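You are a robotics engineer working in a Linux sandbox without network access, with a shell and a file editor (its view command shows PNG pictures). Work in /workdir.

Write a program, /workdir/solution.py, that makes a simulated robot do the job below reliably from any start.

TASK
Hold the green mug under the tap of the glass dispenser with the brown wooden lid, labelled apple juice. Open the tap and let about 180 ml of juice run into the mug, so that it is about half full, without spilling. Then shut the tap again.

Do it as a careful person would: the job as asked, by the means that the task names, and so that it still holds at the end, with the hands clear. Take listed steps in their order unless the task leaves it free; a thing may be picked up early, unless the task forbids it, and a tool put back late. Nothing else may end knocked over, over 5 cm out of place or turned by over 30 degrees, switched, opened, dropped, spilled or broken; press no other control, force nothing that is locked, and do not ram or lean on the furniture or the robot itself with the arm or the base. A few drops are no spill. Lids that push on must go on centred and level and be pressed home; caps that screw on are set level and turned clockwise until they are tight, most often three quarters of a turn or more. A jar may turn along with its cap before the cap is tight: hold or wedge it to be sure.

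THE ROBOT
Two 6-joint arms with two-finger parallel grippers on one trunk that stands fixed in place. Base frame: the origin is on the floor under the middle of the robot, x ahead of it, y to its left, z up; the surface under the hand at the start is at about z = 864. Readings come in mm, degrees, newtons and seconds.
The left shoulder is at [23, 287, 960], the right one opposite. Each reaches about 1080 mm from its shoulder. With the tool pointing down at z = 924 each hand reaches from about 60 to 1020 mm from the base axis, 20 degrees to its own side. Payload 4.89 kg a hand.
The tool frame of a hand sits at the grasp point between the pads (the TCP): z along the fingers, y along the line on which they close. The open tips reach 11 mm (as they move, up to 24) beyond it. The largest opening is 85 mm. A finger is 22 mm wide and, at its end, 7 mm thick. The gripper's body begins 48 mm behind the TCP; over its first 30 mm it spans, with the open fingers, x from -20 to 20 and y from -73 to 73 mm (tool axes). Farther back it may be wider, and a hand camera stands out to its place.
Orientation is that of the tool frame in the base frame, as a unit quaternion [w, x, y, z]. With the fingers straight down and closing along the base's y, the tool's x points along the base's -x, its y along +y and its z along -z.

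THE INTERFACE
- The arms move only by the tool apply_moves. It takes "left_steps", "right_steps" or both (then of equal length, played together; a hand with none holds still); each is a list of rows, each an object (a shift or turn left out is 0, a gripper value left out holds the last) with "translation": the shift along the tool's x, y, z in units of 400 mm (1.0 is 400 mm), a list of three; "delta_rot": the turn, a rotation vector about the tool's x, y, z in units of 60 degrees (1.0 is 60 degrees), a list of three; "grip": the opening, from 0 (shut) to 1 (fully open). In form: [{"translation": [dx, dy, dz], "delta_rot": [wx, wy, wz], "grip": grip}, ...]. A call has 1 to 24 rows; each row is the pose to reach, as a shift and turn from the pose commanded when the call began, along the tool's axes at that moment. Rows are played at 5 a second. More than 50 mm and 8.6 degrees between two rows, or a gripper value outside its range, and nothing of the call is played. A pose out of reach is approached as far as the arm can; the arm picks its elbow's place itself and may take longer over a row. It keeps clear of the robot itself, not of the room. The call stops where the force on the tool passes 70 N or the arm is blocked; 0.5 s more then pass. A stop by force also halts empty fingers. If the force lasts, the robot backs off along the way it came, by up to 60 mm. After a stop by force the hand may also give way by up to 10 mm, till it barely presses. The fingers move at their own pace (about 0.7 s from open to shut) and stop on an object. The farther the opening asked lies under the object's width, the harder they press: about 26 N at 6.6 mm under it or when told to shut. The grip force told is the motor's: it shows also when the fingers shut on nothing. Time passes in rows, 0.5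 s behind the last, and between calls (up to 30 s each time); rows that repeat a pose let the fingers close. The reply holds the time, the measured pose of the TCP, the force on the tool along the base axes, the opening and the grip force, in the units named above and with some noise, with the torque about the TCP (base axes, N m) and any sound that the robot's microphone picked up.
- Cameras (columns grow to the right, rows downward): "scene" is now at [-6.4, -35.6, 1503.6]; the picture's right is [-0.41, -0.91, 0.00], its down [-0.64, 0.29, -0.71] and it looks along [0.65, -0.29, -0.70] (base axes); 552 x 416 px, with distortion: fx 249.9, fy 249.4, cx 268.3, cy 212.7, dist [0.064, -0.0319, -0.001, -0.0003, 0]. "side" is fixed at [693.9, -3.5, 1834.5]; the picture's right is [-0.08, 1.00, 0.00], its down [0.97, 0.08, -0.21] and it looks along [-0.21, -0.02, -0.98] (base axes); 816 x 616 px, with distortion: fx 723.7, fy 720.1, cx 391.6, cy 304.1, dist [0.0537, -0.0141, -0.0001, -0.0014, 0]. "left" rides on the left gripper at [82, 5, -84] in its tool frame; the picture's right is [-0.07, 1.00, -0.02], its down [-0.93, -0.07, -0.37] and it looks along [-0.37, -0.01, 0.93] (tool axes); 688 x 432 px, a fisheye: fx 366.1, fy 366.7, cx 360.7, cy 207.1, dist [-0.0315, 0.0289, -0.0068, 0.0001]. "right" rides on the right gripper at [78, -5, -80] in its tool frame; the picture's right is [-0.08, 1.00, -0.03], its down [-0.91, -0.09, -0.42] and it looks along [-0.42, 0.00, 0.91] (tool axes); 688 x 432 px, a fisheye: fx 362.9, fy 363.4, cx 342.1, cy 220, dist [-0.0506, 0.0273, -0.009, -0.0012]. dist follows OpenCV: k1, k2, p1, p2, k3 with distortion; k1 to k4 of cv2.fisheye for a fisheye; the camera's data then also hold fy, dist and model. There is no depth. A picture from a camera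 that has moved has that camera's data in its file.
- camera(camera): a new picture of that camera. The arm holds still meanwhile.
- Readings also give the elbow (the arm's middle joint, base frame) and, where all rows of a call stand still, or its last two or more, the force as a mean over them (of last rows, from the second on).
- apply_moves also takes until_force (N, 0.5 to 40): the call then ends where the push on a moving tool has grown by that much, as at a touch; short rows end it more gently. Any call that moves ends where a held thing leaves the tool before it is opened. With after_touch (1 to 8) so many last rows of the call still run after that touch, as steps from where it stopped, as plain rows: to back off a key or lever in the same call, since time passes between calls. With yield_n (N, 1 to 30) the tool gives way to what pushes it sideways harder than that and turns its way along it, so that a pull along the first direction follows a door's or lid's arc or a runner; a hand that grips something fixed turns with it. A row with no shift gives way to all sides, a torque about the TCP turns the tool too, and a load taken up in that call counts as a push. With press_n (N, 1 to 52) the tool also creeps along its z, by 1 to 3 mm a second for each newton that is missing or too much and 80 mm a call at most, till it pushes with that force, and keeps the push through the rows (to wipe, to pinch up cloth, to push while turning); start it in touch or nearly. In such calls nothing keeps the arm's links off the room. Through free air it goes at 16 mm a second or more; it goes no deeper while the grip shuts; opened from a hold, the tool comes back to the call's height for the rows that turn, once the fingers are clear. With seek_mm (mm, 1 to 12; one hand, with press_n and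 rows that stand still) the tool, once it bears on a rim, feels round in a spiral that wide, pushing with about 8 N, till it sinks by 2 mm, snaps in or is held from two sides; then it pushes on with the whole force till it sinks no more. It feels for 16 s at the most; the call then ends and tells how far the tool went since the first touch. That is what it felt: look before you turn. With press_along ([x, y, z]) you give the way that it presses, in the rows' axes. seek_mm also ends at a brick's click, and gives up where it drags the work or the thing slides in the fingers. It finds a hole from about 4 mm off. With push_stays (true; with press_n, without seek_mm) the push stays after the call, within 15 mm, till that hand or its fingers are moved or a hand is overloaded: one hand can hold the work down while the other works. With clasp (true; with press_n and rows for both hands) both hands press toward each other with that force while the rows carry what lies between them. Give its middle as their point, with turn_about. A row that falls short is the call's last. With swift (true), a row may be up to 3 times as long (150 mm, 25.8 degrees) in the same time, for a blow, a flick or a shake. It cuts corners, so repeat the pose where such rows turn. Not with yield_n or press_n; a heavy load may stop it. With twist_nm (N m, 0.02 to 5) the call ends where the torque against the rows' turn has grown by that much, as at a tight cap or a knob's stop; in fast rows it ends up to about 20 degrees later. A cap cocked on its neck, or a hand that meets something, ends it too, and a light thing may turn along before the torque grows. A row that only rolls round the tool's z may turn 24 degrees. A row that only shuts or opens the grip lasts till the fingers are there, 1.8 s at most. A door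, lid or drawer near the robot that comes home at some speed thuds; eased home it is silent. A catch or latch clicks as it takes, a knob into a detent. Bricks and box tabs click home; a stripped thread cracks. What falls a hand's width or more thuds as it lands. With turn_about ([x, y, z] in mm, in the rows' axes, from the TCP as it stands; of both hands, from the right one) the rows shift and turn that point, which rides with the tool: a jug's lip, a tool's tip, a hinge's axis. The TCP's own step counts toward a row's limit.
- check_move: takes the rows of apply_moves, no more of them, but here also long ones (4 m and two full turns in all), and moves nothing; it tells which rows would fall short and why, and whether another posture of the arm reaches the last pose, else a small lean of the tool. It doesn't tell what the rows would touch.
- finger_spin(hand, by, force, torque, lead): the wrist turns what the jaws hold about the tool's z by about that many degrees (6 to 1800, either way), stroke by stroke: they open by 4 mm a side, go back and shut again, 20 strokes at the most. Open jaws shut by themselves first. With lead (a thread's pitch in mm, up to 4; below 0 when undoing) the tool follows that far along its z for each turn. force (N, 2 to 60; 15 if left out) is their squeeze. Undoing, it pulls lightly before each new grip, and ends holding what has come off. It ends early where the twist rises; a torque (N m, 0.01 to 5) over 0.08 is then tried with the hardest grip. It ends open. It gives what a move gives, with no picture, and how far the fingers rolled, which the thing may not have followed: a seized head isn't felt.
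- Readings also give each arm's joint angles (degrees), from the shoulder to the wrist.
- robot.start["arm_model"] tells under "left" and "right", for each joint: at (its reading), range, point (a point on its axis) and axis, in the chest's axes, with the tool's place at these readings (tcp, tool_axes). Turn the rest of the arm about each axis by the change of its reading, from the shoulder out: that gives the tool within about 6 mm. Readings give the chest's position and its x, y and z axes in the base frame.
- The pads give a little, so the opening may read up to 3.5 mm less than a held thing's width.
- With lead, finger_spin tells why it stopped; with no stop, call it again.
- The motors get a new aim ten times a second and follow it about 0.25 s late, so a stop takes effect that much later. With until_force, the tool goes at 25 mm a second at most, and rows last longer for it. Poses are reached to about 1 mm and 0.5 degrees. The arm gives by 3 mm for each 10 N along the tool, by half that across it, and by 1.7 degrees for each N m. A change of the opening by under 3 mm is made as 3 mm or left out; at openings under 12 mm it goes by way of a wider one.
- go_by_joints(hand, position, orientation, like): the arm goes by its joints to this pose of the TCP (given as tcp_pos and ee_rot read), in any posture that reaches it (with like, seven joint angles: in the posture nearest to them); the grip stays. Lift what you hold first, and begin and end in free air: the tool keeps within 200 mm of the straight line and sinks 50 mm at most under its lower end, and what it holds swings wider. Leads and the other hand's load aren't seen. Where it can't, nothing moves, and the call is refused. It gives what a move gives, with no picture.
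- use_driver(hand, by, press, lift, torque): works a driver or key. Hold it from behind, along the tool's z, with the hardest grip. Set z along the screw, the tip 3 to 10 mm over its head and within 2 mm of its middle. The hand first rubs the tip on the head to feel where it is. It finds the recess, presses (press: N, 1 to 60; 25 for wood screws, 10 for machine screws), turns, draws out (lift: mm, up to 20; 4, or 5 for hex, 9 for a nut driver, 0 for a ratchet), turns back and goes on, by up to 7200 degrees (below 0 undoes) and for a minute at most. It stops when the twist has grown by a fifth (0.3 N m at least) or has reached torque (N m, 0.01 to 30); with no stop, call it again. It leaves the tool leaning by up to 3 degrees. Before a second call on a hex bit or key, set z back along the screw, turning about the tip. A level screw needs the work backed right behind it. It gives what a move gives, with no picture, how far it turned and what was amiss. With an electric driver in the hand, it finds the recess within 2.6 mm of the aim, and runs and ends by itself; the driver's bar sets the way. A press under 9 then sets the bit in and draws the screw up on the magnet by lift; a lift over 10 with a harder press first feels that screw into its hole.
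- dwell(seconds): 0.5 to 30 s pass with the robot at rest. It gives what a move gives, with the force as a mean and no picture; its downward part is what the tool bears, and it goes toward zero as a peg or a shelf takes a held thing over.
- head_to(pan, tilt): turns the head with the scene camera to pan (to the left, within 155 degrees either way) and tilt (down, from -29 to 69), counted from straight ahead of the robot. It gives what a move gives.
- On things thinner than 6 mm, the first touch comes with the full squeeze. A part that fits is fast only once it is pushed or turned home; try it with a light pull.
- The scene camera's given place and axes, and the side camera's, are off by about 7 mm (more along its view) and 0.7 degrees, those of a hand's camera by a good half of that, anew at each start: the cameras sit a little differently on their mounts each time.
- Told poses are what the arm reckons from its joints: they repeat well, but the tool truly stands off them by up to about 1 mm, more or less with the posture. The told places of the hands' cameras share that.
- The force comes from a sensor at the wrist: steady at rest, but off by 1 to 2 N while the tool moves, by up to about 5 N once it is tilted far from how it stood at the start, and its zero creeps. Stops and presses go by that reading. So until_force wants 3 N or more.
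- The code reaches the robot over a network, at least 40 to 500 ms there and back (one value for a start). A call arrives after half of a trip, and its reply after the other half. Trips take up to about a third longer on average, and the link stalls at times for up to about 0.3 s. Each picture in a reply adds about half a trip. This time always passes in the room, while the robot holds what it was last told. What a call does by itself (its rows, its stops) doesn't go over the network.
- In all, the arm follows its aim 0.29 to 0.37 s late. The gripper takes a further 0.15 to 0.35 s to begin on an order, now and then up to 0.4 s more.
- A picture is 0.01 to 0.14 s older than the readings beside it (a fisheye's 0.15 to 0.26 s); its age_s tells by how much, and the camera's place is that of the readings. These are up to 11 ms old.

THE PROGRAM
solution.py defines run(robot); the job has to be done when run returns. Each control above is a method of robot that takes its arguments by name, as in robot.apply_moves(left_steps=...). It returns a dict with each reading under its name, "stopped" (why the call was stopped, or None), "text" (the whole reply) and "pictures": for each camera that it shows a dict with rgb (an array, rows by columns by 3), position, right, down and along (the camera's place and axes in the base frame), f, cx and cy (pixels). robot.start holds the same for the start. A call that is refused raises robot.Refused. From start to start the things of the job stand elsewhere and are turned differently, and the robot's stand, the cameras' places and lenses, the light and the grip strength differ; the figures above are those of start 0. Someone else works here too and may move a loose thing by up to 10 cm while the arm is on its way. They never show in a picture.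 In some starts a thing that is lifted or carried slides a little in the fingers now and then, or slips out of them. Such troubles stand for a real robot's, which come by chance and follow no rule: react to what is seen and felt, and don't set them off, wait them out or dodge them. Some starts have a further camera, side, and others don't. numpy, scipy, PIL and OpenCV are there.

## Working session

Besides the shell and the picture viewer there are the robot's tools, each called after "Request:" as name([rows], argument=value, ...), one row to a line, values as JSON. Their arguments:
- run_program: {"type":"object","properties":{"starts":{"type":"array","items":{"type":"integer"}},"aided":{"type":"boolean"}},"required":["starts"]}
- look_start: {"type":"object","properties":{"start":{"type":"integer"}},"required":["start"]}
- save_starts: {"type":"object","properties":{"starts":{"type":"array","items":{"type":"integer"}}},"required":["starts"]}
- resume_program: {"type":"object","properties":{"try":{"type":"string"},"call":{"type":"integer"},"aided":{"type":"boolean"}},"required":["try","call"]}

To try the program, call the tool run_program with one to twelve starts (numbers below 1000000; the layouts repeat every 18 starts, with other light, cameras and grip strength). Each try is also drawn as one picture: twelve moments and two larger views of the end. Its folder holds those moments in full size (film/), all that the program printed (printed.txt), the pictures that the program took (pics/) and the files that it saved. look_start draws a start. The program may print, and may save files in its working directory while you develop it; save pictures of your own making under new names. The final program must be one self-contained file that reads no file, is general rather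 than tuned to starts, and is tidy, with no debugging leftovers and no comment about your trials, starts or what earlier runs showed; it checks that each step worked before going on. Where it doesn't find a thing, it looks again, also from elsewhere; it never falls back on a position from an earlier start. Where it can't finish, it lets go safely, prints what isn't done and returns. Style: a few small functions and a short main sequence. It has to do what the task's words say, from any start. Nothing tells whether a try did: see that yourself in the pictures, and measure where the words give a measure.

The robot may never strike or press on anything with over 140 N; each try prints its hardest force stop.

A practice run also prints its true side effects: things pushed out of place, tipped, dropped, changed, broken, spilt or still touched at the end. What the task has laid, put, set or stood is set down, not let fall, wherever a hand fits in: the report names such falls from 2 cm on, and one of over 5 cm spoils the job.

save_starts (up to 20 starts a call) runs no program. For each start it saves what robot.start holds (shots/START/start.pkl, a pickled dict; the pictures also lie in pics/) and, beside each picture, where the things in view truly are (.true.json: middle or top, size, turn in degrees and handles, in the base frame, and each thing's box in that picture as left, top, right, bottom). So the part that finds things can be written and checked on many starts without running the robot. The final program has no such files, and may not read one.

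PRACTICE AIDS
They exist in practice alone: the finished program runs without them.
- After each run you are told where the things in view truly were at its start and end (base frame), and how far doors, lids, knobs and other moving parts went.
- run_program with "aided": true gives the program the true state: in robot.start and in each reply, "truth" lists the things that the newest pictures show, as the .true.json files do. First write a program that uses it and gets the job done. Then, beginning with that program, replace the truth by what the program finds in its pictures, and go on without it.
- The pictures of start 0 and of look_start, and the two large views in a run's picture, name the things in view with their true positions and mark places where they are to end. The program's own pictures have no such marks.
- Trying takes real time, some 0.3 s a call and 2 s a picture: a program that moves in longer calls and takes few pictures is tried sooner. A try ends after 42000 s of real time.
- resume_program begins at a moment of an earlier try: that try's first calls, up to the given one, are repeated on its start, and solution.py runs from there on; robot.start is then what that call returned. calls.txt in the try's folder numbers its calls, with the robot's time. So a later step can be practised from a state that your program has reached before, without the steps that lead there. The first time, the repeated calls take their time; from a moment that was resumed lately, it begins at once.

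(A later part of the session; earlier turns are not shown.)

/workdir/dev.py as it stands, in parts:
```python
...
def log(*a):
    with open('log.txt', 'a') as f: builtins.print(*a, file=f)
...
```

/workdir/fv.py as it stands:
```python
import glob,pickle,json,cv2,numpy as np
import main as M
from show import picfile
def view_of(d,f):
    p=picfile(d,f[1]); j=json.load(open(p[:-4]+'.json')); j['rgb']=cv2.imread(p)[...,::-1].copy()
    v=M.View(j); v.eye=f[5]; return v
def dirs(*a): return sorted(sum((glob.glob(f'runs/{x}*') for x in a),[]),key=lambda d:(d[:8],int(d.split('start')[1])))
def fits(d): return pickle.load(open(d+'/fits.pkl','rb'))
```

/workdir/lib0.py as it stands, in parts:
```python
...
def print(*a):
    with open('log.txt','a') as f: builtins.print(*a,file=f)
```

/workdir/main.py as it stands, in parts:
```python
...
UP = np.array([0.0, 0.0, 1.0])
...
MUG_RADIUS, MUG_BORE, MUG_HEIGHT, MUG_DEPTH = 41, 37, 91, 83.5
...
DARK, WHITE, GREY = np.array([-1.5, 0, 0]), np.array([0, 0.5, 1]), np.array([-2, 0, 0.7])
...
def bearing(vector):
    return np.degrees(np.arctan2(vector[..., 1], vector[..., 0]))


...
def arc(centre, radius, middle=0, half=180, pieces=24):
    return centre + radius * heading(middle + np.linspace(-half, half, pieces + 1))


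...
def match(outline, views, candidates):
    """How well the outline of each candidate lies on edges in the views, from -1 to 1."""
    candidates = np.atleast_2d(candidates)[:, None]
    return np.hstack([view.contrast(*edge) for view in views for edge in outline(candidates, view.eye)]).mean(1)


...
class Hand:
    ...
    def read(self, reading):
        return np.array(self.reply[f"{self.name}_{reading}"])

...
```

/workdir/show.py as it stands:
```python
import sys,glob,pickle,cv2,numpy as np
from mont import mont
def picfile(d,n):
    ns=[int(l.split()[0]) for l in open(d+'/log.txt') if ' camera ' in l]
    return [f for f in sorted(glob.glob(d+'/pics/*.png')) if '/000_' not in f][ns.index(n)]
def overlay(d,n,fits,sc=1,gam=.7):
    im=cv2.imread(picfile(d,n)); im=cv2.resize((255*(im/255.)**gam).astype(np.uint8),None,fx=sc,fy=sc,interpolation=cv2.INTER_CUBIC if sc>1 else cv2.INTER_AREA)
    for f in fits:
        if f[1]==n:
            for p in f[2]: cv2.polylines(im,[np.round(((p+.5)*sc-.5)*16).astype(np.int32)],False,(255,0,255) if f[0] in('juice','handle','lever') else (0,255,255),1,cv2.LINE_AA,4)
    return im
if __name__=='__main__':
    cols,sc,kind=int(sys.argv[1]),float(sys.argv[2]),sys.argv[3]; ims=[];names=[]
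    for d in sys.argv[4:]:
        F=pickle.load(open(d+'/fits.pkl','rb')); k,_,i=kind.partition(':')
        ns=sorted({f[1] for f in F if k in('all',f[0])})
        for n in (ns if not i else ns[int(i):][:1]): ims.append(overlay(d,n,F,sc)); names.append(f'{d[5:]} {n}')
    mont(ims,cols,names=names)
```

```bash
cd /workdir && python3 - <<'E'
import re,glob,numpy as np
from fv import dirs
for d in dirs('019','020','023','024'):
    Ls=open(d+'/log.txt').read().split('\n')
    for i,l in enumerate(Ls):
        if l.startswith('== fetch_mug True'):
            h=0 if Ls[i-2].split()[2]=='L' else 1
            w=[-eval(re.findall(r'\[.*?\]',Ls[k])[h])[2] for k in (i-6,i-3,i-1)]
            wd=[Ls[k].split(' w ')[1].split()[0] for k in (i-5,i-4,i-2)]
            T=[x for x in Ls[i:] if 'TRUE mug' in x][0].split(); T0=[x for x in Ls[:i] if 'TRUE mug' in x][-1]
            z=lambda s:float(re.findall(r'-?\d+\.?\d*',s)[2])
            dz=z(' '.join(T))-z(T0)
            if dz!=0 and (dz<13 or T[-1]!='0') or abs(w[2]-w[1])>.6: print(d[5:],f'weight {w[1]-w[0]:.1f} change {w[2]-w[1]:.1f}',*wd,'lift',dz,'tilt',T[-1])
E
cat > t25.py <<'E'
from fv import *
from main import *
def var(half,w,k): return lambda mug,depth,eye:[(arc(mug-depth*UP,MUG_BORE+.3,bearing(mug-eye),half,16),-k*WHITE,w)]
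V={'40':var(40,.5,3),'25':var(25,.5,3),'40k6':var(40,.5,6),'25k6':var(25,.5,6),'55k6':var(55,.5,6),'40k12':var(40,.5,12)}
D=np.arange(15,64,.2); R={k:[] for k in V}; E={k:[] for k in V}
for d in dirs('019','020','023','024'):
    F=fits(d); idx=[i for i,f in enumerate(F) if f[0]=='juice']
    for n,i in enumerate(idx):
        if d.endswith('227') and n in (1,2): continue
        v=view_of(d,F[i]); mug=F[i-1][3]
        for k,o in V.items():
            m=match(partial(o,mug),[v],D[:,None]); near=abs(D-F[i][3][0])<3
            if n==0: E[k].append(m.max())
            else: R[k].append((m[near].max(),m[~near].max()))
for k in V:
    r=np.array(R[k]); print(k,len(r),'true',np.sort(r[:,0])[:5].round(2),'margin',np.sort(r[:,0]-r[:,1])[:5].round(2),'empty',np.sort(E[k])[-4:].round(2))
E
python3 t25.py
```

```text
019_start2 weight 7.3 change -0.7 80.3 80.3 79.6 lift 13.0 tilt 1
019_start11 weight 2.2 change -0.3 79.5 79.5 79.2 lift 10.0 tilt 4
019_start16 weight 3.6 change -0.8 10.8 10.8 10.8 lift 15.0 tilt 0
019_start34 weight 1.4 change 1.0 81.2 81.2 81.2 lift 0.0 tilt 0
019_start52 weight 3.4 change -1.3 80.8 80.8 80.8 lift 0.0 tilt 0
019_start52 weight 4.0 change -2.3 80.0 80.0 80.0 lift 0.0 tilt 0
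019_start52 weight 3.8 change 1.3 81.1 81.1 81.1 lift 0.0 tilt 0
019_start52 weight 3.1 change -0.2 10.8 10.8 10.8 lift 11.0 tilt 1
019_start52 weight 5.7 change -0.7 80.8 80.8 80.8 lift 0.0 tilt 0
019_start52 weight 5.6 change -0.5 10.8 10.8 10.8 lift 11.0 tilt 1
019_start124 weight 2.4 change -0.9 79.9 79.9 79.9 lift 0.0 tilt 0
019_start124 weight 2.6 change -0.6 10.8 10.8 10.8 lift 12.0 tilt 0
020_start183 weight 7.7 change -0.4 80.6 80.6 80.6 lift 12.0 tilt 0
020_start184 weight 3.4 change 0.2 81.2 81.2 80.0 lift 11.0 tilt 0
020_start186 weight 3.7 change -2.0 79.2 79.2 79.2 lift 13.0 tilt 6
020_start187 weight 2.6 change -0.1 80.0 80.0 80.0 lift 12.0 tilt 0
020_start188 weight 2.4 change -0.8 81.3 81.3 81.3 lift 21.0 tilt 1
020_start194 weight 4.0 change -2.0 79.9 79.9 79.9 lift 13.0 tilt 0
020_start196 weight 2.8 change 1.0 80.3 80.3 80.3 lift 0.0 tilt 0
020_start196 weight 2.6 change -0.5 10.9 10.9 10.9 lift 11.0 tilt 0
020_start197 weight 4.8 change -0.1 79.3 79.3 79.3 lift 12.0 tilt 0
023_start192 weight 3.6 change -2.3 80.4 80.4 80.4 lift 11.0 tilt 0
023_start195 weight 4.2 change -0.9 81.1 81.1 80.4 lift 15.0 tilt 1
023_start201 weight 3.5 change -0.2 10.7 10.7 10.7 lift 16.0 tilt 1
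023_start204 weight 1.9 change -0.3 79.6 79.6 79.2 lift 10.0 tilt 0
023_start209 weight 3.4 change 0.9 81.2 81.2 80.3 lift 11.0 tilt 2
023_start214 weight 2.5 change -0.2 10.9 10.9 10.9 lift 12.0 tilt 0
024_start203 weight 3.6 change 0.5 81.1 81.1 81.1 lift 12.0 tilt 0
024_start219 weight 3.9 change -0.9 81.2 81.2 81.2 lift 12.0 tilt 1
024_start227 weight 4.1 change -0.3 79.2 79.2 79.6 lift 1.0 tilt 4
024_start227 weight 4.1 change 0.6 80.7 80.7 80.7 lift 14.0 tilt 0
024_start232 weight 5.8 change -2.2 80.7 80.7 80.5 lift 0.0 tilt 0
024_start232 weight 5.5 change -0.5 10.8 10.8 10.8 lift 14.0 tilt 1
40 49 true [0.36 0.43 0.45 0.49 0.52] margin [0.09 0.13 0.15 0.18 0.2 ] empty [0.47 0.48 0.48 0.52]
25 49 true [0.41 0.48 0.5  0.55 0.68] margin [0.12 0.16 0.17 0.21 0.24] empty [0.52 0.52 0.54 0.6 ]
40k6 49 true [0.5  0.53 0.57 0.6  0.64] margin [-0.01  0.02  0.02  0.03  0.04] empty [0.75 0.77 0.77 0.8 ]
25k6 49 true [0.61 0.63 0.66 0.66 0.83] margin [-0.03  0.05  0.08  0.08  0.09] empty [0.79 0.81 0.82 0.84]
55k6 49 true [0.43 0.45 0.5  0.52 0.57] margin [-0.11 -0.09 -0.09  0.01  0.02] empty [0.74 0.74 0.74 0.77]
40k12 49 true [0.56 0.63 0.64 0.65 0.66] margin [-0.22 -0.21 -0.18 -0.15 -0.15] empty [0.95 0.96 0.96 0.96]
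```

```bash
cd /workdir && sed -n 1,400p main.py
```

```text
"""Half fill the green mug at the apple juice dispenser: one hand holds the mug, the other works the tap.

Lengths are in mm, angles in degrees. The mug is told by the middle of its rim, the dispenser by
[x, y, z, yaw]: its axis at the height of the lever's pivot, and the way one faces to look at its tap.
"""
import time
from functools import partial
from itertools import product
from typing import NamedTuple

import cv2
import numpy as np
from scipy.optimize import differential_evolution
from scipy.spatial.distance import cdist
from scipy.spatial.transform import Rotation

UP = np.array([0.0, 0.0, 1.0])
LEFT, RIGHT = 1, -1
SHOULDERS = {LEFT: np.array([60, 420, 960]), RIGHT: np.array([60, -420, 960])}
COUNTER_HEIGHT = 864
MUG_RADIUS, MUG_BORE, MUG_HEIGHT, MUG_DEPTH = 41, 37, 91, 83.5
HANDLE = [(46, 17), (59, 18), (71, 29), (70, 62), (60, 72)]  # out from the mug's axis and down from its rim
PIVOT_OUT, PIVOT_HEIGHT, SPOUT_OUT, LID_UP = 105, 185, 121, 182
GLASS, JUG = (30, 100), (46, 171)  # radius and height
GRASP_PITCH, LIFT, PINCH_UP, TAP_ANGLE = 44, 15, 31, 26
FULL_FLOW, TAP_LAG = 7.9, 1.3  # ml a second at that angle, and seconds of it that run while the lever moves
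PORTION, TOLERANCE, ML_PER_MM, ML_PER_NEWTON = 180, 15, 4.3, 100

# Tones, as weights on the logarithms of red, green and blue.
DARK, WHITE, GREY = np.array([-1.5, 0, 0]), np.array([0, 0.5, 1]), np.array([-2, 0, 0.7])
GREEN, LIGHT_GREEN = np.array([-3, 3, 0]), np.array([-3, 3.6, 0])
BROWN, PALE = np.array([1.5, 0, -1.5]), np.array([-2, 0, 4])

# Balls [x, y, z, radius] that cover a hand, in its tool frame.
HAND = np.array([[0, 47, 0, 14], [0, -47, 0, 14], [0, 55, -28, 16], [0, -55, -28, 16], [0, 52, -62, 24],
                 [0, -52, -62, 24], [0, 0, -72, 26], [0, 0, -115, 48], [0, 0, -180, 45], [87, 0, -93, 24],
                 [-36, 0, -100, 22]])


class Trouble(Exception):
    """A step did not work."""


# ---------------------------------------------------------------- geometry

def heading(yaw):
    yaw = np.radians(yaw)
    return np.stack([np.cos(yaw), np.sin(yaw), 0 * yaw], -1)


def bearing(vector):
    return np.degrees(np.arctan2(vector[..., 1], vector[..., 0]))


def wrapped(angle):
    return (angle + 180) % 360 - 180


def norm(vector):
    return np.linalg.norm(vector, axis=-1)


def line(a, b, pieces=8):
    return a + (b - a) * np.linspace(0, 1, pieces + 1)[:, None]


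def arc(centre, radius, middle=0, half=180, pieces=24):
    return centre + radius * heading(middle + np.linspace(-half, half, pieces + 1))


def on_dispenser(dispenser, out, up=0, around=0):
    """The point that lies so far from the dispenser's axis, above the pivot and round from the tap."""
    return dispenser[..., :3] - out * heading(dispenser[..., 3] + around) + up * UP


def legs(dispenser):
    return [(on_dispenser(dispenser, 88, -175, around), on_dispenser(dispenser, 72, -45, around))
            for around in (45, -45, 120, -120)]


class Pose(NamedTuple):
    position: np.ndarray
    axes: np.ndarray

    @property
    def yaw(self):
        return bearing(self.axes[:, 2])

    def shifted(self, shift):
        return Pose(self.position + shift, self.axes)

    def backed(self, distance):
        return self.shifted(-distance * self.axes[:, 2])

    def turned(self, centre, turn):
        turn = Rotation.from_rotvec(turn, degrees=True).as_matrix()
        return Pose(centre + turn @ (self.position - centre), turn @ self.axes)


def aimed(position, yaw, pitch):
    """The fingers point along yaw and pitch downward, with the camera beneath them."""
    return Pose(np.array(position, float), Rotation.from_euler("ZY", [yaw, 90 + pitch], degrees=True).as_matrix())


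def between(start, end, step=35):
    shift, turn = end.position - start.position, Rotation.from_matrix(end.axes @ start.axes.T).as_rotvec(degrees=True)
    count = int(max(norm(shift) / step, norm(turn) / 8)) + 1
    return [start.turned(start.position, turn * k / count).shifted(shift * k / count) for k in range(1, count + 1)]


def on_lever(dispenser, askew, pitch, angle=0):
    """The pose that pinches the lever by its sides when it is pulled forward by angle."""
    pinch = aimed(on_dispenser(dispenser, PIVOT_OUT, PINCH_UP), dispenser[3] + askew, pitch).backed(10)
    return pinch.turned(on_dispenser(dispenser, PIVOT_OUT), angle * heading(dispenser[3] - 90))


def before_lever(dispenser, askew, pitch):
    """The pose near that pinch from which the camera sees the lever and down into the mug."""
    pose = on_lever(dispenser, askew, pitch + 5).backed(62)
    return pose.shifted(14 * pose.axes[:, 0])


class Grip(NamedTuple):
    """A way to hold the mug."""
    out: float  # from the TCP to the mug's axis
    depth: float  # of the TCP under the rim
    width: float  # of what lies between the pads
    handle_angles: tuple  # from the handle round to the fingers

    def on(self, mug, yaw):
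        return aimed(mug - self.out * heading(yaw) - self.depth * UP, yaw, GRASP_PITCH)

    def mug(self, pose):
        return pose.position + self.out * heading(pose.yaw) + self.depth * UP

    def under_spout(self, dispenser, askew, short):
        """The pose that holds the mug under the spout, with its middle short of the stream by so much."""
        stream, yaw = on_dispenser(dispenser, SPOUT_OUT, MUG_HEIGHT + LIFT - PIVOT_HEIGHT), dispenser[3] + askew
        return self.on(stream - short * heading(yaw), yaw)


BY_BODY = Grip(0, 21, 81, (*range(-45, 46, 5), *range(135, 226, 5)))
BY_HANDLE = Grip(74, 38, 11, (180,))


# ---------------------------------------------------------------- seeing

class View:
    """A picture with its camera, in the base frame or in the frame given by origin and axes."""

    def __init__(self, picture, origin=0, axes=np.eye(3)):
        self.picture = picture
        self.eye = (np.array(picture["position"]) - origin) @ axes
        self.axes = np.array([picture["right"], picture["down"], picture["along"]]) @ axes
        self.tones = np.log(cv2.GaussianBlur(picture["rgb"].astype(np.float32), (0, 0), 0.7) + 8)

    def pixels(self, points):
        x, y, z = np.moveaxis((points - self.eye) @ self.axes.T, -1, 0)
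        lens, off_axis = self.picture, np.hypot(x, y) + 1e-9
        angle, terms = np.minimum(np.arctan2(off_axis, z), 1.3), lens["dist"]
        if lens["model"] != "fisheye":
            angle, terms = np.minimum(np.tan(angle), 1.7), terms[:2]
        scale = angle * np.polyval([*terms[::-1], 1], angle ** 2) / off_axis
        return np.stack([lens["cx"] + lens["f"] * x * scale, lens["cy"] + lens["fy"] * y * scale], -1)

    def at(self, pixels):
        """Log colours at these pixels, NaN outside the picture."""
        return cv2.remap(self.tones, pixels.astype(np.float32), None, cv2.INTER_LINEAR, borderValue=[np.nan] * 3)

    def contrast(self, curve, tone, width):
        """For each piece of a curve, from -1 to 1: how much more of the tone lies within width on its left."""
        pixels = self.pixels(curve)
        middle, left = (pixels[:, 1:] + pixels[:, :-1]) / 2, np.diff(pixels, axis=1)[..., ::-1] * [1, -1]
        left /= norm(left)[..., None] + 1e-9
        width = width * self.picture["f"] / norm(curve[:, :1] - self.eye)[..., None]
        steps = [self.at(middle + left * np.minimum(gap, width)) - self.at(middle - left * gap)
                 for gap in (1.2, 1.5 + 0.3 * width, 1.5 + width)]
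        return np.nan_to_num(np.tanh(np.array(steps) @ tone)).mean(0)


def match(outline, views, candidates):
    """How well the outline of each candidate lies on edges in the views, from -1 to 1."""
    candidates = np.atleast_2d(candidates)[:, None]
    return np.hstack([view.contrast(*edge) for view in views for edge in outline(candidates, view.eye)]).mean(1)


def fit(outline, views, guess, spread):
    """The values within guess +- spread whose outline matches the views best, and that match."""
    bounds = np.stack([np.subtract(guess, spread), np.add(guess, spread)], 1)
    best = differential_evolution(lambda values: -match(outline, views, values.T), bounds, x0=guess, seed=0,
                                  strategy="rand1bin", popsize=25, maxiter=200, tol=0.003, recombination=0.9,
                                  polish=False, vectorized=True, updating="deferred")
    return best.x, -best.fun


def scan(outline, views, low, high):
    """The single value from low to high whose outline matches the views best, and that match."""
    values = np.linspace(low, high, 721)
    matches = match(outline, views, values[:, None])
    return values[matches.argmax()], matches.max()


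def likely_places(outline, view, height, count=4):
    """The places at about this height that match an outline best."""
    grid = np.stack(np.meshgrid(np.arange(200, 1300, 8.0), np.arange(-800, 800, 8.0), height), -1).reshape(-1, 3)
    matches = match(outline, [view], grid)
    for _ in range(count):
        place = grid[matches.argmax()]
        matches[norm(grid - place) < 80] = -1
        yield place


def search(outline, view, height, spread):
    """The best few places for an outline at about this height, as (place, match), the best first."""
    return sorted((fit(outline, [view], place, spread) for place in likely_places(outline, view, height)),
                  key=lambda found: -found[1])


def greenness(view, mug):
    """From -1 to 1: how green the near side of a mug at this place looks."""
    side = arc(mug - 35 * UP, MUG_RADIUS, bearing(view.eye - mug), 40, 8)
    return np.tanh(np.median(np.nan_to_num(view.at(view.pixels(side[None])) @ GREEN)))


def flanks(foot, top, radius, eye, pieces=8):
    """The two sides of a rod as seen from eye."""
    side = np.cross(top - foot, eye - foot)
    distance = (norm(side) / norm(top - foot))[..., None]
    side = side / norm(side)[..., None] * radius / np.sqrt(np.maximum(1 - (radius / distance) ** 2, 0.3))
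    return [line(foot + side, top + side, pieces), line(top - side, foot - side, pieces)]


def finger_outline(shift, eye):
    """The open pads in the tool frame, for a camera that sits off its told place by shift."""
    pad = np.array([[-11, 42.5, -12], [-11, 42.5, 10], [11, 42.5, 10], [11, 49.5, 10], [11, 49.5, 2]])
    return [(line(a, b, int(norm(b - a) / 3)) - shift, GREY, 5)
            for corners in (pad[::-1], pad * [1, -1, 1]) for a, b in zip(corners, corners[1:])]


def rim_outline(mug, eye):
    far_side = bearing(mug - eye)
    return [(arc(mug - UP, MUG_BORE + 1, far_side, 130, 20), WHITE, 8),
            (arc(mug, MUG_RADIUS + 0.4, far_side, 100, 16), GREEN, 2)]


def mug_outline(mug, eye):
    sides = flanks(mug - 75 * UP, mug - 5 * UP, MUG_RADIUS, eye, 8)
    return rim_outline(mug, eye) + [(side, (GREEN + DARK) / 2, 15) for side in sides]


def handle_outline(mug, yaw, eye):
    bow = [mug + out * heading(yaw[..., 0]) - down * UP for out, down in HANDLE]
    return [(side, LIGHT_GREEN, 5) for a, b in zip(bow, bow[1:]) for side in flanks(a, b, 5, eye, 4)]


def juice_outline(mug, depth, eye):
    return [(arc(mug - depth * UP, MUG_BORE + 0.3, bearing(mug - eye), 40, 16), -3 * WHITE, 0.5)]


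def glass_outline(radius, height, foot, eye):
    top = foot + height * UP
    ends = [arc(top, radius + 2, bearing(top - eye), 80, 8), arc(foot, radius - 2, bearing(eye - foot), 80, 8)]
    return [(curve, PALE, 5) for curve in ends + flanks(foot, top, radius, eye, 6)]


def lid_outline(middle, eye):
    return [(arc(middle, 66), BROWN, 15)]


def lever_outline(dispenser, angle, eye):
    foot, top = on_dispenser(dispenser, PIVOT_OUT, 3), on_dispenser(dispenser, PIVOT_OUT + 44 * np.radians(angle), 46)
    askew = np.radians(bearing(foot - eye) - dispenser[..., 3])[..., None]
    right, left = flanks(foot, top, 2 + 6.2 * abs(np.cos(askew)) + 1.7 * abs(np.sin(askew)), eye, 16)
    return [(right, DARK, 6), (left, DARK, 6), (line(right[:, -1:], left[:, :1]), DARK, 6)]


def stand_outline(dispenser, eye):
    axis = dispenser[..., :3]
    ring = [arc(axis - 34 * UP, 70, bearing(eye - axis), -60, 16), arc(axis - 42 * UP, 74, bearing(eye - axis), 60, 16)]
    rods = [side for leg in legs(dispenser) for side in flanks(*leg, 4, eye, 6)]
    return [(curve, DARK, 4) for curve in ring + rods] + lever_outline(dispenser, 0, eye)


def dispenser_outline(dispenser, eye):
    axis = dispenser[..., :3]
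    label = arc(axis + 75 * UP, 75, dispenser[..., 3] + 180, 42, 8)
    label = np.hstack([label, label[:, -1:] + 25 * UP, label[:, ::-1] + 50 * UP, label[:, :1] + 25 * UP, label[:, :1]])
    return stand_outline(dispenser, eye) + lid_outline(axis + LID_UP * UP, eye) + [(label, 2 * WHITE, 12)]


def edge_outline(height, edge, eye):
    """The counter's front edge, given the way that leads across it and its distance from the robot."""
    middle, along = edge[..., 1:] * heading(edge[..., 0]) + height * UP, 700 * heading(edge[..., 0] - 90)
    return [(line(middle - along, middle + along, 40), -GREEN, 40)]


# ---------------------------------------------------------------- planning

def balls(centres, radius):
    return np.insert(np.atleast_2d(centres), 3, radius, axis=1)


def cheapest(plans):
    return min(plans, key=lambda plan: plan[0])


def crowding(some, others):
    """About 1 for each of some balls that touches another, fading with the gap."""
    gaps = cdist(some[:, :3], others[:, :3]) - some[:, 3:] - others[:, 3]
    return np.exp(-gaps.min(1) / 8).sum()


def dispenser_balls(dispenser, height, margin):
    axis, tap = dispenser[:3], line(on_dispenser(dispenser, SPOUT_OUT, -28), on_dispenser(dispenser, PIVOT_OUT, 35), 3)
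    return np.vstack([balls(line(axis, axis + height * UP, 3), 80 + margin), balls(tap, 11 + margin),
                      *[balls(line(*leg, 6), 7 + margin) for leg in legs(dispenser)]])


def rack_balls(dispenser, across):
    """The room taken by the cereal rack on the wall beside the dispenser."""
    return balls([dispenser[:3] + 50 * heading(across) + right * heading(across - 90) + up * UP
                  for right, up in product((350, 520), (0, 130))], 115)


def arm_balls(side, pose):
    """The hand, wrist and forearm at this pose, and how far the arm is stretched."""
    shoulder, wrist = SHOULDERS[side], pose.backed(242).position
    splay = side * np.degrees(np.arcsin(min(1, 134 / norm((wrist - shoulder)[:2]))))
    hinge = heading(bearing(wrist - shoulder) + splay + 90)
    link = np.cross(hinge, pose.axes[:, 2])
    knee = wrist + 100 * link / norm(link)
    span = knee + 134 * side * hinge - shoulder
    elbow = shoulder + span / 2 + np.cross(span, hinge) * np.sqrt(max(0, (408 / norm(span)) ** 2 - 0.25))
    hand = balls(pose.position + HAND[:, :3] @ pose.axes.T, HAND[:, 3])
    return np.vstack([hand, balls([wrist, knee], 52), balls(line(elbow, shoulder + span, 4), 44)]), norm(span)


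def strain(side, pose, obstacles):
    """Near 0 for a pose that is within easy reach and clear of obstacles, 1 or more at the limit of either."""
    arm, stretch = arm_balls(side, pose)
    return crowding(arm, obstacles) + np.exp((stretch - 812) / 4) + np.exp((230 - stretch) / 20)


def grasp_cost(side, pose, easy_yaw, obstacles):
    coming = sum(strain(side, pose.backed(distance), obstacles) for distance in (0, 40, 80))
    return 2 * coming + (wrapped(pose.yaw - easy_yaw) / 100) ** 2


def grasps(side, grip, mug, handle, easy_yaw, obstacles):
    """The poses that take the mug in this grip, as (cost, pose); it costs more to have a finger near the handle."""
    for angle in grip.handle_angles:
        pose = grip.on(mug, handle + angle)
        yield grasp_cost(side, pose, easy_yaw, obstacles) + (wrapped(2 * angle) / 110) ** 4, pose


def plan_carry(side, grip, goal, mug, handle, obstacles):
    """The side, grip, grasp and end of the next carry: to the goal, or first to where that grip is easier to take."""
    cost, grasp = cheapest(grasps(side, grip, mug, handle, goal.yaw, obstacles))
    plans = [(cost, (side, grip, grasp, goal))]
    for helper in SHOULDERS if cost > 2 else ():
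        takes = [take for take in grasps(helper, BY_BODY, mug, handle, goal.yaw, obstacles) if take[0] < cost - 2]
        for short, misfit in product((0, 60, 120), range(-120, 121, 20)):
            place, yaw = grip.mug(goal) - short * heading(goal.yaw) - LIFT * UP, goal.yaw + misfit
            later = 2 + min(grasp_cost(side, grip.on(place, yaw), goal.yaw, obstacles), 3) + abs(misfit) / 50
            for taking, grasp in sorted(takes, key=lambda take: take[0])[:12]:
                end = BY_BODY.on(place, grasp.yaw - handle + yaw + 180)
                leaving = grasp_cost(helper, end, goal.yaw, obstacles)
                plans.append((taking + leaving + later, (helper, BY_BODY, grasp, end.shifted(LIFT * UP))))
    return cheapest(plans)[1]


def plan_stance(dispenser, mug, handle, obstacles):
    """The sides that hold the mug and work the tap, each with its values for under_spout and on_lever."""
    holds, pinches = {}, {}
    for side, grip in product(SHOULDERS, (BY_BODY, BY_HANDLE)):
        fetching, _ = cheapest(grasps(side, grip, mug, handle, dispenser[3] - 40 * side, obstacles))
        fetching = min(fetching, 1) + 1.9 * (grip is BY_HANDLE)
        for askew, short in product(range(-70, 71, 10), (10, 18)):
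            pose = grip.under_spout(dispenser, askew, short)
            cost = fetching + strain(side, pose, obstacles) + (askew / 150) ** 2 + short / 30
            holds[side, grip, askew, short] = cost, arm_balls(side, pose)[0]
    for side, askew, pitch in product(SHOULDERS, range(-30, 31, 10), range(40, 61, 5)):
        shut, opened = (on_lever(dispenser, askew, pitch, angle) for angle in (0, TAP_ANGLE))
        cost = sum(strain(side, pose, obstacles) for pose in (before_lever(dispenser, askew, pitch), shut, opened))
        pinches[side, askew, pitch] = cost + (askew / 40) ** 2 - pitch / 60, arm_balls(side, opened)[0]

    def cost_together(hold, pinch):
        if hold[0] == pinch[0]:
            return 4.5
        crossed = hold[0] * (hold[2] - pinch[1]) > 0
        return np.inf if crossed else crowding(holds[hold][1], pinches[pinch][1])

    return cheapest((holds[hold][0] + pinches[pinch][0] + cost_together(hold, pinch), (hold, pinch))
                    for hold, pinch in product(holds, pinches))[1]


def plan_overview(side, mug, obstacles):
    """A pose from which the hand's camera looks down on the mug."""
    plans = []
    for askew, pitch in product(range(-60, 61, 15), (85, 70, 55, 45)):
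```

```bash
cd /workdir && sed -n 400,800p main.py; cat dev.py
```

```text
    for askew, pitch in product(range(-60, 61, 15), (85, 70, 55, 45)):
        pose = aimed(mug - 45 * UP, bearing(mug - SHOULDERS[side]) + askew, pitch).backed(255)
        pose = pose.shifted(10 * pose.axes[:, 0])
        plans.append((10 * strain(side, pose, obstacles) + (askew / 150) ** 2 - pitch / 200, pose))
    return cheapest(plans)[1]


def plan_way(side, start, end, obstacles, grip=None):
    """The poses of a way that is bent once if that keeps it clearer; a mug in the grip is carried at one height."""
    step = 15 if grip else 30
    straight = between(start, end, step)
    detours = [distance * heading(yaw) + rise * UP
               for distance, yaw, rise in product((40, 90), range(0, 360, 45), [0] if grip else [0, 60])]
    bends = [straight[len(straight) // 2].shifted(detour) for detour in detours]
    ways = [straight] + [between(start, bend, step) + between(bend, end, step) for bend in bends]

    def cost(pose):
        carrying = crowding(balls(grip.mug(pose) - 56 * UP, 74), obstacles) if grip else 0
        return 0.1 + strain(side, pose, obstacles) + carrying

    return cheapest((sum(map(cost, way)), way) for way in ways)[1]


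# ---------------------------------------------------------------- moving

class Hand:
    def __init__(self, robot, side):
        self.robot, self.side, self.name = robot, side, "left" if side > 0 else "right"
        self.reply = robot.start
        self.pose, self.parking = self.measured_pose(), aimed([380, 320 * side, 1320], -20 * side, 62)
        self.finger_views = [View(robot.start["pictures"][self.name], *self.pose)]

    def read(self, reading):
        return np.array(self.reply[f"{self.name}_{reading}"])

    def measured_pose(self):
        return Pose(self.read("tcp_pos"), Rotation.from_quat(np.roll(self.read("ee_rot"), -1)).as_matrix())

    def row(self, pose, opening):
        turn = Rotation.from_matrix(self.pose.axes.T @ pose.axes).as_rotvec(degrees=True)
        row = {"translation": ((pose.position - self.pose.position) @ self.pose.axes / 400).tolist(),
               "delta_rot": (turn / 60).tolist()}
        return row if opening is None else {**row, "grip": opening / 85}

    def follow(self, poses, opening=None, **options):
        """Go through the poses, and tell whether the last was reached."""
        for first in range(0, len(poses), 24):
            part = poses[first:first + 24]
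            steps = {f"{self.name}_steps": [self.row(pose, opening) for pose in part]}
            self.reply, self.pose = self.robot.apply_moves(**steps, **options), part[-1]
            if self.reply["stopped"] or norm(self.read("tcp_pos") - self.pose.position) > 10:
                self.pose = self.measured_pose()
                return False
        return True

    def go(self, poses, opening=None):
        if not self.follow(poses, opening):
            raise Trouble(f"the {self.name} arm did not get through ({self.reply['stopped']})")

    def move(self, pose, opening=None, step=30):
        self.go(between(self.pose, pose, step), opening)

    def feel_to(self, pose, step=10):
        """Go slowly, and tell whether the pose was reached without a touch."""
        return self.follow(between(self.pose, pose, step), until_force=5)

    def grip(self, opening):
        self.follow([self.pose] * 2, opening)
        return self.read("gripper_width")

    def draw_back(self, opening=85, distance=80):
        """Let go, go back along the fingers and open them fully."""
        self.grip(opening)
        self.follow(between(self.pose, self.pose.backed(distance), 15))
        self.grip(85)

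    def rise(self):
        """Go straight up, clear of whatever the fingers hang in or behind, then back and aside."""
        (x, y, _), (near, _, high) = self.pose.position, self.parking.position
        stops = [self.pose, *(Pose(np.array([ahead, y, high]), self.pose.axes) for ahead in (x, min(x, near)))]
        self.follow([pose for a, b in zip(stops, stops[1:] + [self.parking]) for pose in between(a, b, 25)])
        self.look()

    def load(self, seconds=1):
        self.reply = self.robot.dwell(seconds=seconds)
        return -self.read("mean force")[2]

    def look(self):
        """A view from the open hand, with the camera's place corrected by how the fingers appear in it."""
        self.reply = self.robot.dwell(seconds=0.5)
        self.pose = self.measured_pose()
        view = View(self.robot.camera(camera=self.name)["pictures"][self.name])
        self.finger_views.append(View(view.picture, *self.pose))
        view.eye += self.pose.axes @ fit(finger_outline, self.finger_views[-4:], [0, 0, 0], 14)[0]
        return view


# ---------------------------------------------------------------- the job

class Counter:
    """Where the things on the counter stand."""

    def __init__(self, view):
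        self.across = fit(partial(edge_outline, COUNTER_HEIGHT), [view], [0, 400], [70, 350])[0][0]
        lids = likely_places(lid_outline, view, COUNTER_HEIGHT + PIVOT_HEIGHT + LID_UP)
        fits = [fit(dispenser_outline, [view], [*(lid - LID_UP * UP), self.across], [50, 30, 15, 80]) for lid in lids]
        self.dispenser, dispenser_match = max(fits, key=lambda found: found[1])
        mugs = search(mug_outline, view, COUNTER_HEIGHT + MUG_HEIGHT, [30, 30, 20])
        _, self.mug, mug_match = cheapest((norm(mug - self.dispenser[:3]) / 3000 - greenness(view, mug) / 5 - quality,
                                           mug, quality) for mug, quality in mugs)
        self.handle, _ = scan(partial(handle_outline, self.mug), [view], -180, 180)
        beside = [*(self.dispenser[:3] + 310 * heading(self.across + 90)), self.across]
        self.to_water_filter = fit(stand_outline, [view], beside, [110, 110, 3, 70])[0] - self.dispenser
        self.glassware = [balls(line(foot + radius * UP, foot + (height - radius) * UP, 2), 1.3 * radius)
                          for radius, height in (GLASS, JUG)
                          for foot, quality in search(partial(glass_outline, radius, height), view, COUNTER_HEIGHT, 10)
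                          if quality > 0.6 and norm((foot - self.mug)[:2]) > MUG_RADIUS + radius]
        self.found = mug_match > 0.45 and dispenser_match > 0.45

    def obstacles(self):
        return np.vstack([dispenser_balls(self.dispenser, 140, 0), rack_balls(self.dispenser, self.across),
                          dispenser_balls(self.dispenser + self.to_water_filter, 190, 28), *self.glassware])

    def measure_dispenser(self, views, spread):
        dispenser, quality = fit(stand_outline, views, self.dispenser, spread)
        if quality < 0.35:
            raise Trouble("the dispenser was not seen where it was expected")
        self.dispenser = dispenser

    def find_mug(self, views):
        mug, quality = search(mug_outline, views[-1], self.dispenser[2] - PIVOT_HEIGHT + MUG_HEIGHT, [12, 12, 3])[0]
        if quality < 0.35:
            raise Trouble("the mug was not seen standing where it was expected")
        self.mug, self.handle = mug, scan(partial(handle_outline, mug), views, -180, 180)[0]

    def confirm_mug(self, overview, close_view):
        """Measure the mug in both views, and tell whether it still stands in the second as it did in the first."""
        self.mug, _ = fit(mug_outline, [overview, close_view], self.mug, 5)
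        handle, quality = scan(partial(handle_outline, self.mug), [close_view], -180, 180)
        turned = quality > 0.45 and abs(wrapped(handle - self.handle)) > 25
        return match(mug_outline, [close_view], self.mug) > 0.2 and not turned


class Job:
    def __init__(self, robot):
        self.robot, self.hands = robot, {side: Hand(robot, side) for side in (LEFT, RIGHT)}
        self.opener, self.holder = self.hands.values()
        self.holding = self.placed = self.tap_open = False
        self.amount = 0

    def head_views(self):
        for pan, tilt in ((0, 40), (25, 32), (-25, 32), (0, 55)):
            self.robot.head_to(pan=pan, tilt=tilt)
            yield View(self.robot.camera(camera="scene")["pictures"]["scene"])

    def survey(self):
        for view in self.head_views():
            self.counter = Counter(view)
            if self.counter.found:
                return
        raise Trouble("the upright mug and the juice dispenser were not both found")

    def obstacles(self, hand):
        other_arm, _ = arm_balls(-hand.side, self.hands[-hand.side].pose)
        return np.vstack([self.counter.obstacles(), other_arm, balls(self.counter.mug - 40 * UP, 55)])

    def way(self, hand, pose):
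        there = norm(pose.position - hand.pose.position) < 8
        return [] if there else plan_way(hand.side, hand.pose, pose, self.obstacles(hand))

    def look_from(self, hand, pose):
        hand.go(self.way(hand, pose))
        return hand.look()

    def take_stance(self):
        """Share the work out between the hands, and plan the next carry of the mug."""
        dispenser, scene = self.counter.dispenser, (self.counter.mug, self.counter.handle, self.counter.obstacles())
        (side, grip, *hold), (opener, *self.pinch) = plan_stance(dispenser, *scene)
        goal = grip.under_spout(dispenser, *hold)
        side, self.grip, self.grasp, self.end = plan_carry(side, grip, goal, *scene)
        self.holder, self.opener, self.last_carry = self.hands[side], self.hands[opener], self.end is goal

    def at_lever(self, angle=0):
        return on_lever(self.counter.dispenser, *self.pinch, angle)

    def inspect_dispenser(self):
        """Measure the dispenser from two places close by."""
        self.take_stance()
        views = []
        for distance, spread in ((130, [45, 45, 30, 12]), (0, [12, 12, 10, 5])):
            pose = before_lever(self.counter.dispenser, *self.pinch)
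            views.append(self.look_from(self.opener, pose.shifted(-distance * heading(pose.yaw))))
            self.counter.measure_dispenser(views, spread)

    def approach_mug(self):
        """Bring the open hand before the mug, wherever that stands now, and give the pose that grasps it."""
        counter, views = self.counter, []
        for _ in range(4):
            hand = self.make_room()
            overview = self.look_from(hand, plan_overview(hand.side, counter.mug, self.obstacles(hand)))
            counter.find_mug([*views, overview])
            self.take_stance()
            views = [self.look_from(self.make_room(), self.grasp.backed(80))]
            if counter.confirm_mug(overview, *views):
                return self.grip.on(counter.mug, self.grasp.yaw)
        raise Trouble("the mug could not be measured")

    def fetch_mug(self):
        """Take the mug and carry it; tell whether it is still held at the end."""
        grasp, hand, grip = self.approach_mug(), self.holder, self.grip
        hand.grip(min(85, grip.width + 34))
        if not hand.feel_to(grasp):
            return False
        tare = hand.load()
        self.holding = abs(hand.grip(grip.width - 9) - grip.width) < 4
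        if not self.holding:
            return False
        hand.move(grasp.shifted(LIFT * UP), step=6)
        way = plan_way(hand.side, hand.pose, self.end, self.counter.obstacles(), grip)
        arrived = hand.load() > tare + 1 and hand.follow(way, until_force=6)
        self.counter.mug, self.weight = grip.mug(hand.pose), hand.load()
        return arrived and self.weight > tare + 1

    def place_mug(self):
        """Bring the mug toward the spout. It stays held there, unless only one hand can reach that far."""
        self.release_mug()
        placed = self.fetch_mug() and self.last_carry
        if not self.holding:
            self.holder.draw_back()
        elif not placed or self.holder is self.opener:
            self.release_mug()
        self.placed = placed

    def release_mug(self):
        """Stand a held mug on the counter where it is, and draw the hand back."""
        if self.holding:
            self.holder.feel_to(self.holder.pose.shifted(-(LIFT + 8) * UP), step=1.5)
            self.counter.mug = self.grip.mug(self.holder.pose)
            self.holder.draw_back()
        self.holding = self.placed = False

    def park(self, hand):
        hand.follow(self.way(hand, hand.parking), opening=85)

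    def make_room(self):
        """Park the other hand, and give the one that handles the mug."""
        self.park(self.hands[-self.holder.side])
        return self.holder

    def let_go(self):
        self.make_room()
        self.release_mug()
        self.park(self.holder)

    def look_at_tap(self):
        """See whether the mug is under the spout and how much it holds; give the lever's angle."""
        counter = self.counter
        view = self.look_from(self.opener, before_lever(counter.dispenser, *self.pinch))
        counter.measure_dispenser([view], [20, 20, 0.5, 6])
        mug, quality = fit(rim_outline, [view], counter.mug, [25, 25, 0.5])
        self.placed &= quality > 0.28 and norm((mug - on_dispenser(counter.dispenser, SPOUT_OUT))[:2]) < 27
        depth, quality = scan(partial(juice_outline, mug), [view], 12, 68)
        seen = (MUG_DEPTH - depth) * ML_PER_MM
        if quality > 0.5 and 0.5 * self.amount < seen < 1.6 * self.amount:
            self.amount = seen
        return scan(partial(lever_outline, counter.dispenser), [view], -15, 30)[0]

    def let_run(self, amount):
        """Wait with the tap open for the amount to run, and give how much did.

        The growing weight of a held mug tells the flow, and a sudden loss of weight that it has slipped.
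        """
        opened, flow = self.opener.reply["clock"] - TAP_LAG, FULL_FLOW
        times, weights = [TAP_LAG], [self.weight]
        while (rest := amount / max(flow, FULL_FLOW) - times[-1]) > 2:
            self.weight = self.holder.load(0.5)
            weights.append(self.weight)
            times.append(self.holder.reply["clock"] - opened)
            if self.holding and weights[-1] < weights[-2] - 1:
                self.placed = False
                return flow * times[-1]
            if self.holding and len(times) > 6:
                flow = np.polyfit(times[1:], weights[1:], 1)[0] * ML_PER_NEWTON
                if flow < 1.5:
                    raise Trouble("the mug got no heavier with the tap open")
        time.sleep(max(rest, 0))
        return flow * (times[-1] + max(rest, 0))

    def work_tap(self, amount, ajar=0):
        """Pinch the lever, let the amount run, and press the lever home."""
        hand = self.opener
        hand.move(self.at_lever(ajar).backed(40), opening=42, step=12)
        pinched = hand.feel_to(self.at_lever(ajar)) and 13 < hand.grip(9) < 23
        self.tap_open = True
        try:
            if pinched and amount and hand.follow(between(hand.pose, self.at_lever(TAP_ANGLE))):
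                self.amount += self.let_run(amount)
        finally:
            if pinched:
                hand.follow(between(hand.pose, self.at_lever()) + between(self.at_lever(), self.at_lever(-5), 1.5))
            hand.draw_back(opening=42, distance=70)
        if not pinched:
            raise Trouble("the tap's lever could not be taken")

    def see_tap_shut(self):
        """See that a lever that has been worked stands as it did before, and press it again if it does not."""
        for _ in range(3 if self.tap_open else 0):
            ajar = self.look_at_tap() - self.shut_angle
            self.tap_open = ajar > 2.2
            if not self.tap_open:
                break
            self.work_tap(0, ajar)
        if self.tap_open:
            raise Trouble("the tap does not shut")

    def fill_mug(self):
        for _ in range(10):
            self.see_tap_shut()
            missing = PORTION - self.amount
            if missing < TOLERANCE:
                return
            if not self.placed:
                self.place_mug()
            if self.placed:
                self.shut_angle = max(0, self.look_at_tap())
            if self.placed:
                self.work_tap(missing)
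        raise Trouble("the mug did not get its portion")

    def shortcomings(self):
        """What is not as the task asks."""
        if not self.amount:
            yield "no juice is in the mug"
        else:
            if abs(self.amount - PORTION) > 2 * TOLERANCE:
                yield f"the mug holds about {self.amount:.0f} ml"
            if self.last_carry and self.holder is self.opener:
                yield "the mug stood under the tap instead of being held, as only one hand reaches there"
            if not any(fit(mug_outline, [view], self.counter.mug, 30)[1] > 0.45 for view in self.head_views()):
                yield "the mug was not seen standing at the end"
        if self.tap_open:
            yield "the tap was not seen shut"


def run(robot):
    job = Job(robot)
    for hand in job.hands.values():
        hand.rise()
    for _ in range(3):
        try:
            job.survey()
            job.inspect_dispenser()
            job.fill_mug()
            break
        except (Trouble, robot.Refused) as trouble:
            print(f"Setback: {trouble}.")
        finally:
            job.let_go()
    undone = "; ".join(job.shortcomings())
    print(f"Not done: {undone}." if undone else f"Done: about {job.amount:.0f} ml are in the mug, the tap is shut.")


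# ======== development harness
import builtins, pickle, sys
np.set_printoptions(suppress=True, linewidth=200, precision=1)
def log(*a):
    with open('log.txt', 'a') as f: builtins.print(*a, file=f)
_fit, _run, _fits = fit, run, []
def fit(outline, views, guess, spread):
    return note(outline, views, *_fit(outline, views, guess, spread))
_scan = scan
def scan(outline, views, a, b):
    x, m = _scan(outline, views, a, b); note(outline, views, np.array([x]), m); return x, m
def note(outline, views, x, m):
    name = getattr(outline, 'func', outline).__name__[:-8]
    if name not in ('glass', 'edge') and (m > .4 or name not in ('mug', 'dispenser') or len(views) > 1):
        log(f'  fit{len(_fits)}', name, x, f'{m:.2f}', [round(float(match(outline, [v], x)[0]), 2) for v in views] if len(views) > 1 else '')
        v = views[-1]
        _fits.append((name, v.picture['_n'], [v.pixels(e[0]).reshape(-1, 2) for e in outline(np.array(x)[None, None], v.eye)], x, m, v.eye.copy()))
    return x, m
class Spy:
    def __init__(s, r): s.r, s.start, s.Refused, s.n = r, r.start, r.Refused, 0
    def __getattr__(s, k):
        def call(**kw):
            s.n += 1
            r = getattr(s.r, k)(**kw)
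            if k == 'apply_moves':
                h = 'left' if 'left_steps' in kw else 'right'
                log(s.n, r['clock'], h[0].upper(), len(kw[h + '_steps']), kw.get('until_force', ''), r[h + '_tcp_pos'], 'F', r[h + '_contact_force'], 'w', r[h + '_gripper_width'], r[h + '_grasp_force'], r['stopped'] or '', r.get('sound', ''))
            elif k == 'dwell':
                log(s.n, r['clock'], 'dwell', r['left_mean force'], r['right_mean force'])
            elif k == 'camera':
                for p in r['pictures'].values(): p['_n'] = s.n
                log(s.n, 'camera', kw['camera'])
            T = {t['name']: t for t in r.get('truth', [])}
            if k == 'camera' and 'mug' in T:
                m = T['mug']; log('   TRUE mug', np.array(m['centre']) - Rotation.from_euler('z', m['yaw'], degrees=True).apply([13, -4, 0]) + [0, 0, 45], (m['yaw'] - 35 + 180) % 360 - 180, m['tilt'])
            if 'juice dispenser tap' in T and (k == 'camera' or T['juice dispenser tap']['now'] != getattr(s, 'now', 0)):
                t = T['juice dispenser tap']; y = (bearing(np.array(t['axis'])) + 270) % 360 - 180; s.__dict__['now'] = t['now']
                log('   TRUE tap', np.array([*(t['pivot'] + 105 * heading(y)), y]), t['now'])
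            return r
        return 0 if k == 'now' else call
_ps = plan_stance
def plan_stance(*a):
    r = _ps(*a); log('  stance', (r[0][0], 'H' if r[0][1].out else 'B', *r[0][2:]), r[1]); return r
_pg = plan_carry
def plan_carry(*a):
    r = _pg(*a); log(f'  grasp yaw', f"{'L' if r[0] > 0 else 'R'}{'h' if r[1].out else ''}{r[2].yaw:.0f}" + ('' if r[3] is a[2] else f'>{r[3].yaw:.0f}')); return r
def run(robot):
    try: _run(Spy(robot))
    finally: pickle.dump(_fits, open('fits.pkl', 'wb'))
def _wrap(name):
    f = getattr(Job, name)
    def g(self, *a, **k):
        r = f(self, *a, **k); log('== ' + name, r if not isinstance(r, Pose) else '', f'amount {self.amount:.0f} flow - placed {self.placed}'); return r
    setattr(Job, name, g)
for _n in ('fetch_mug', 'look_at_tap', 'work_tap'): _wrap(_n)
```

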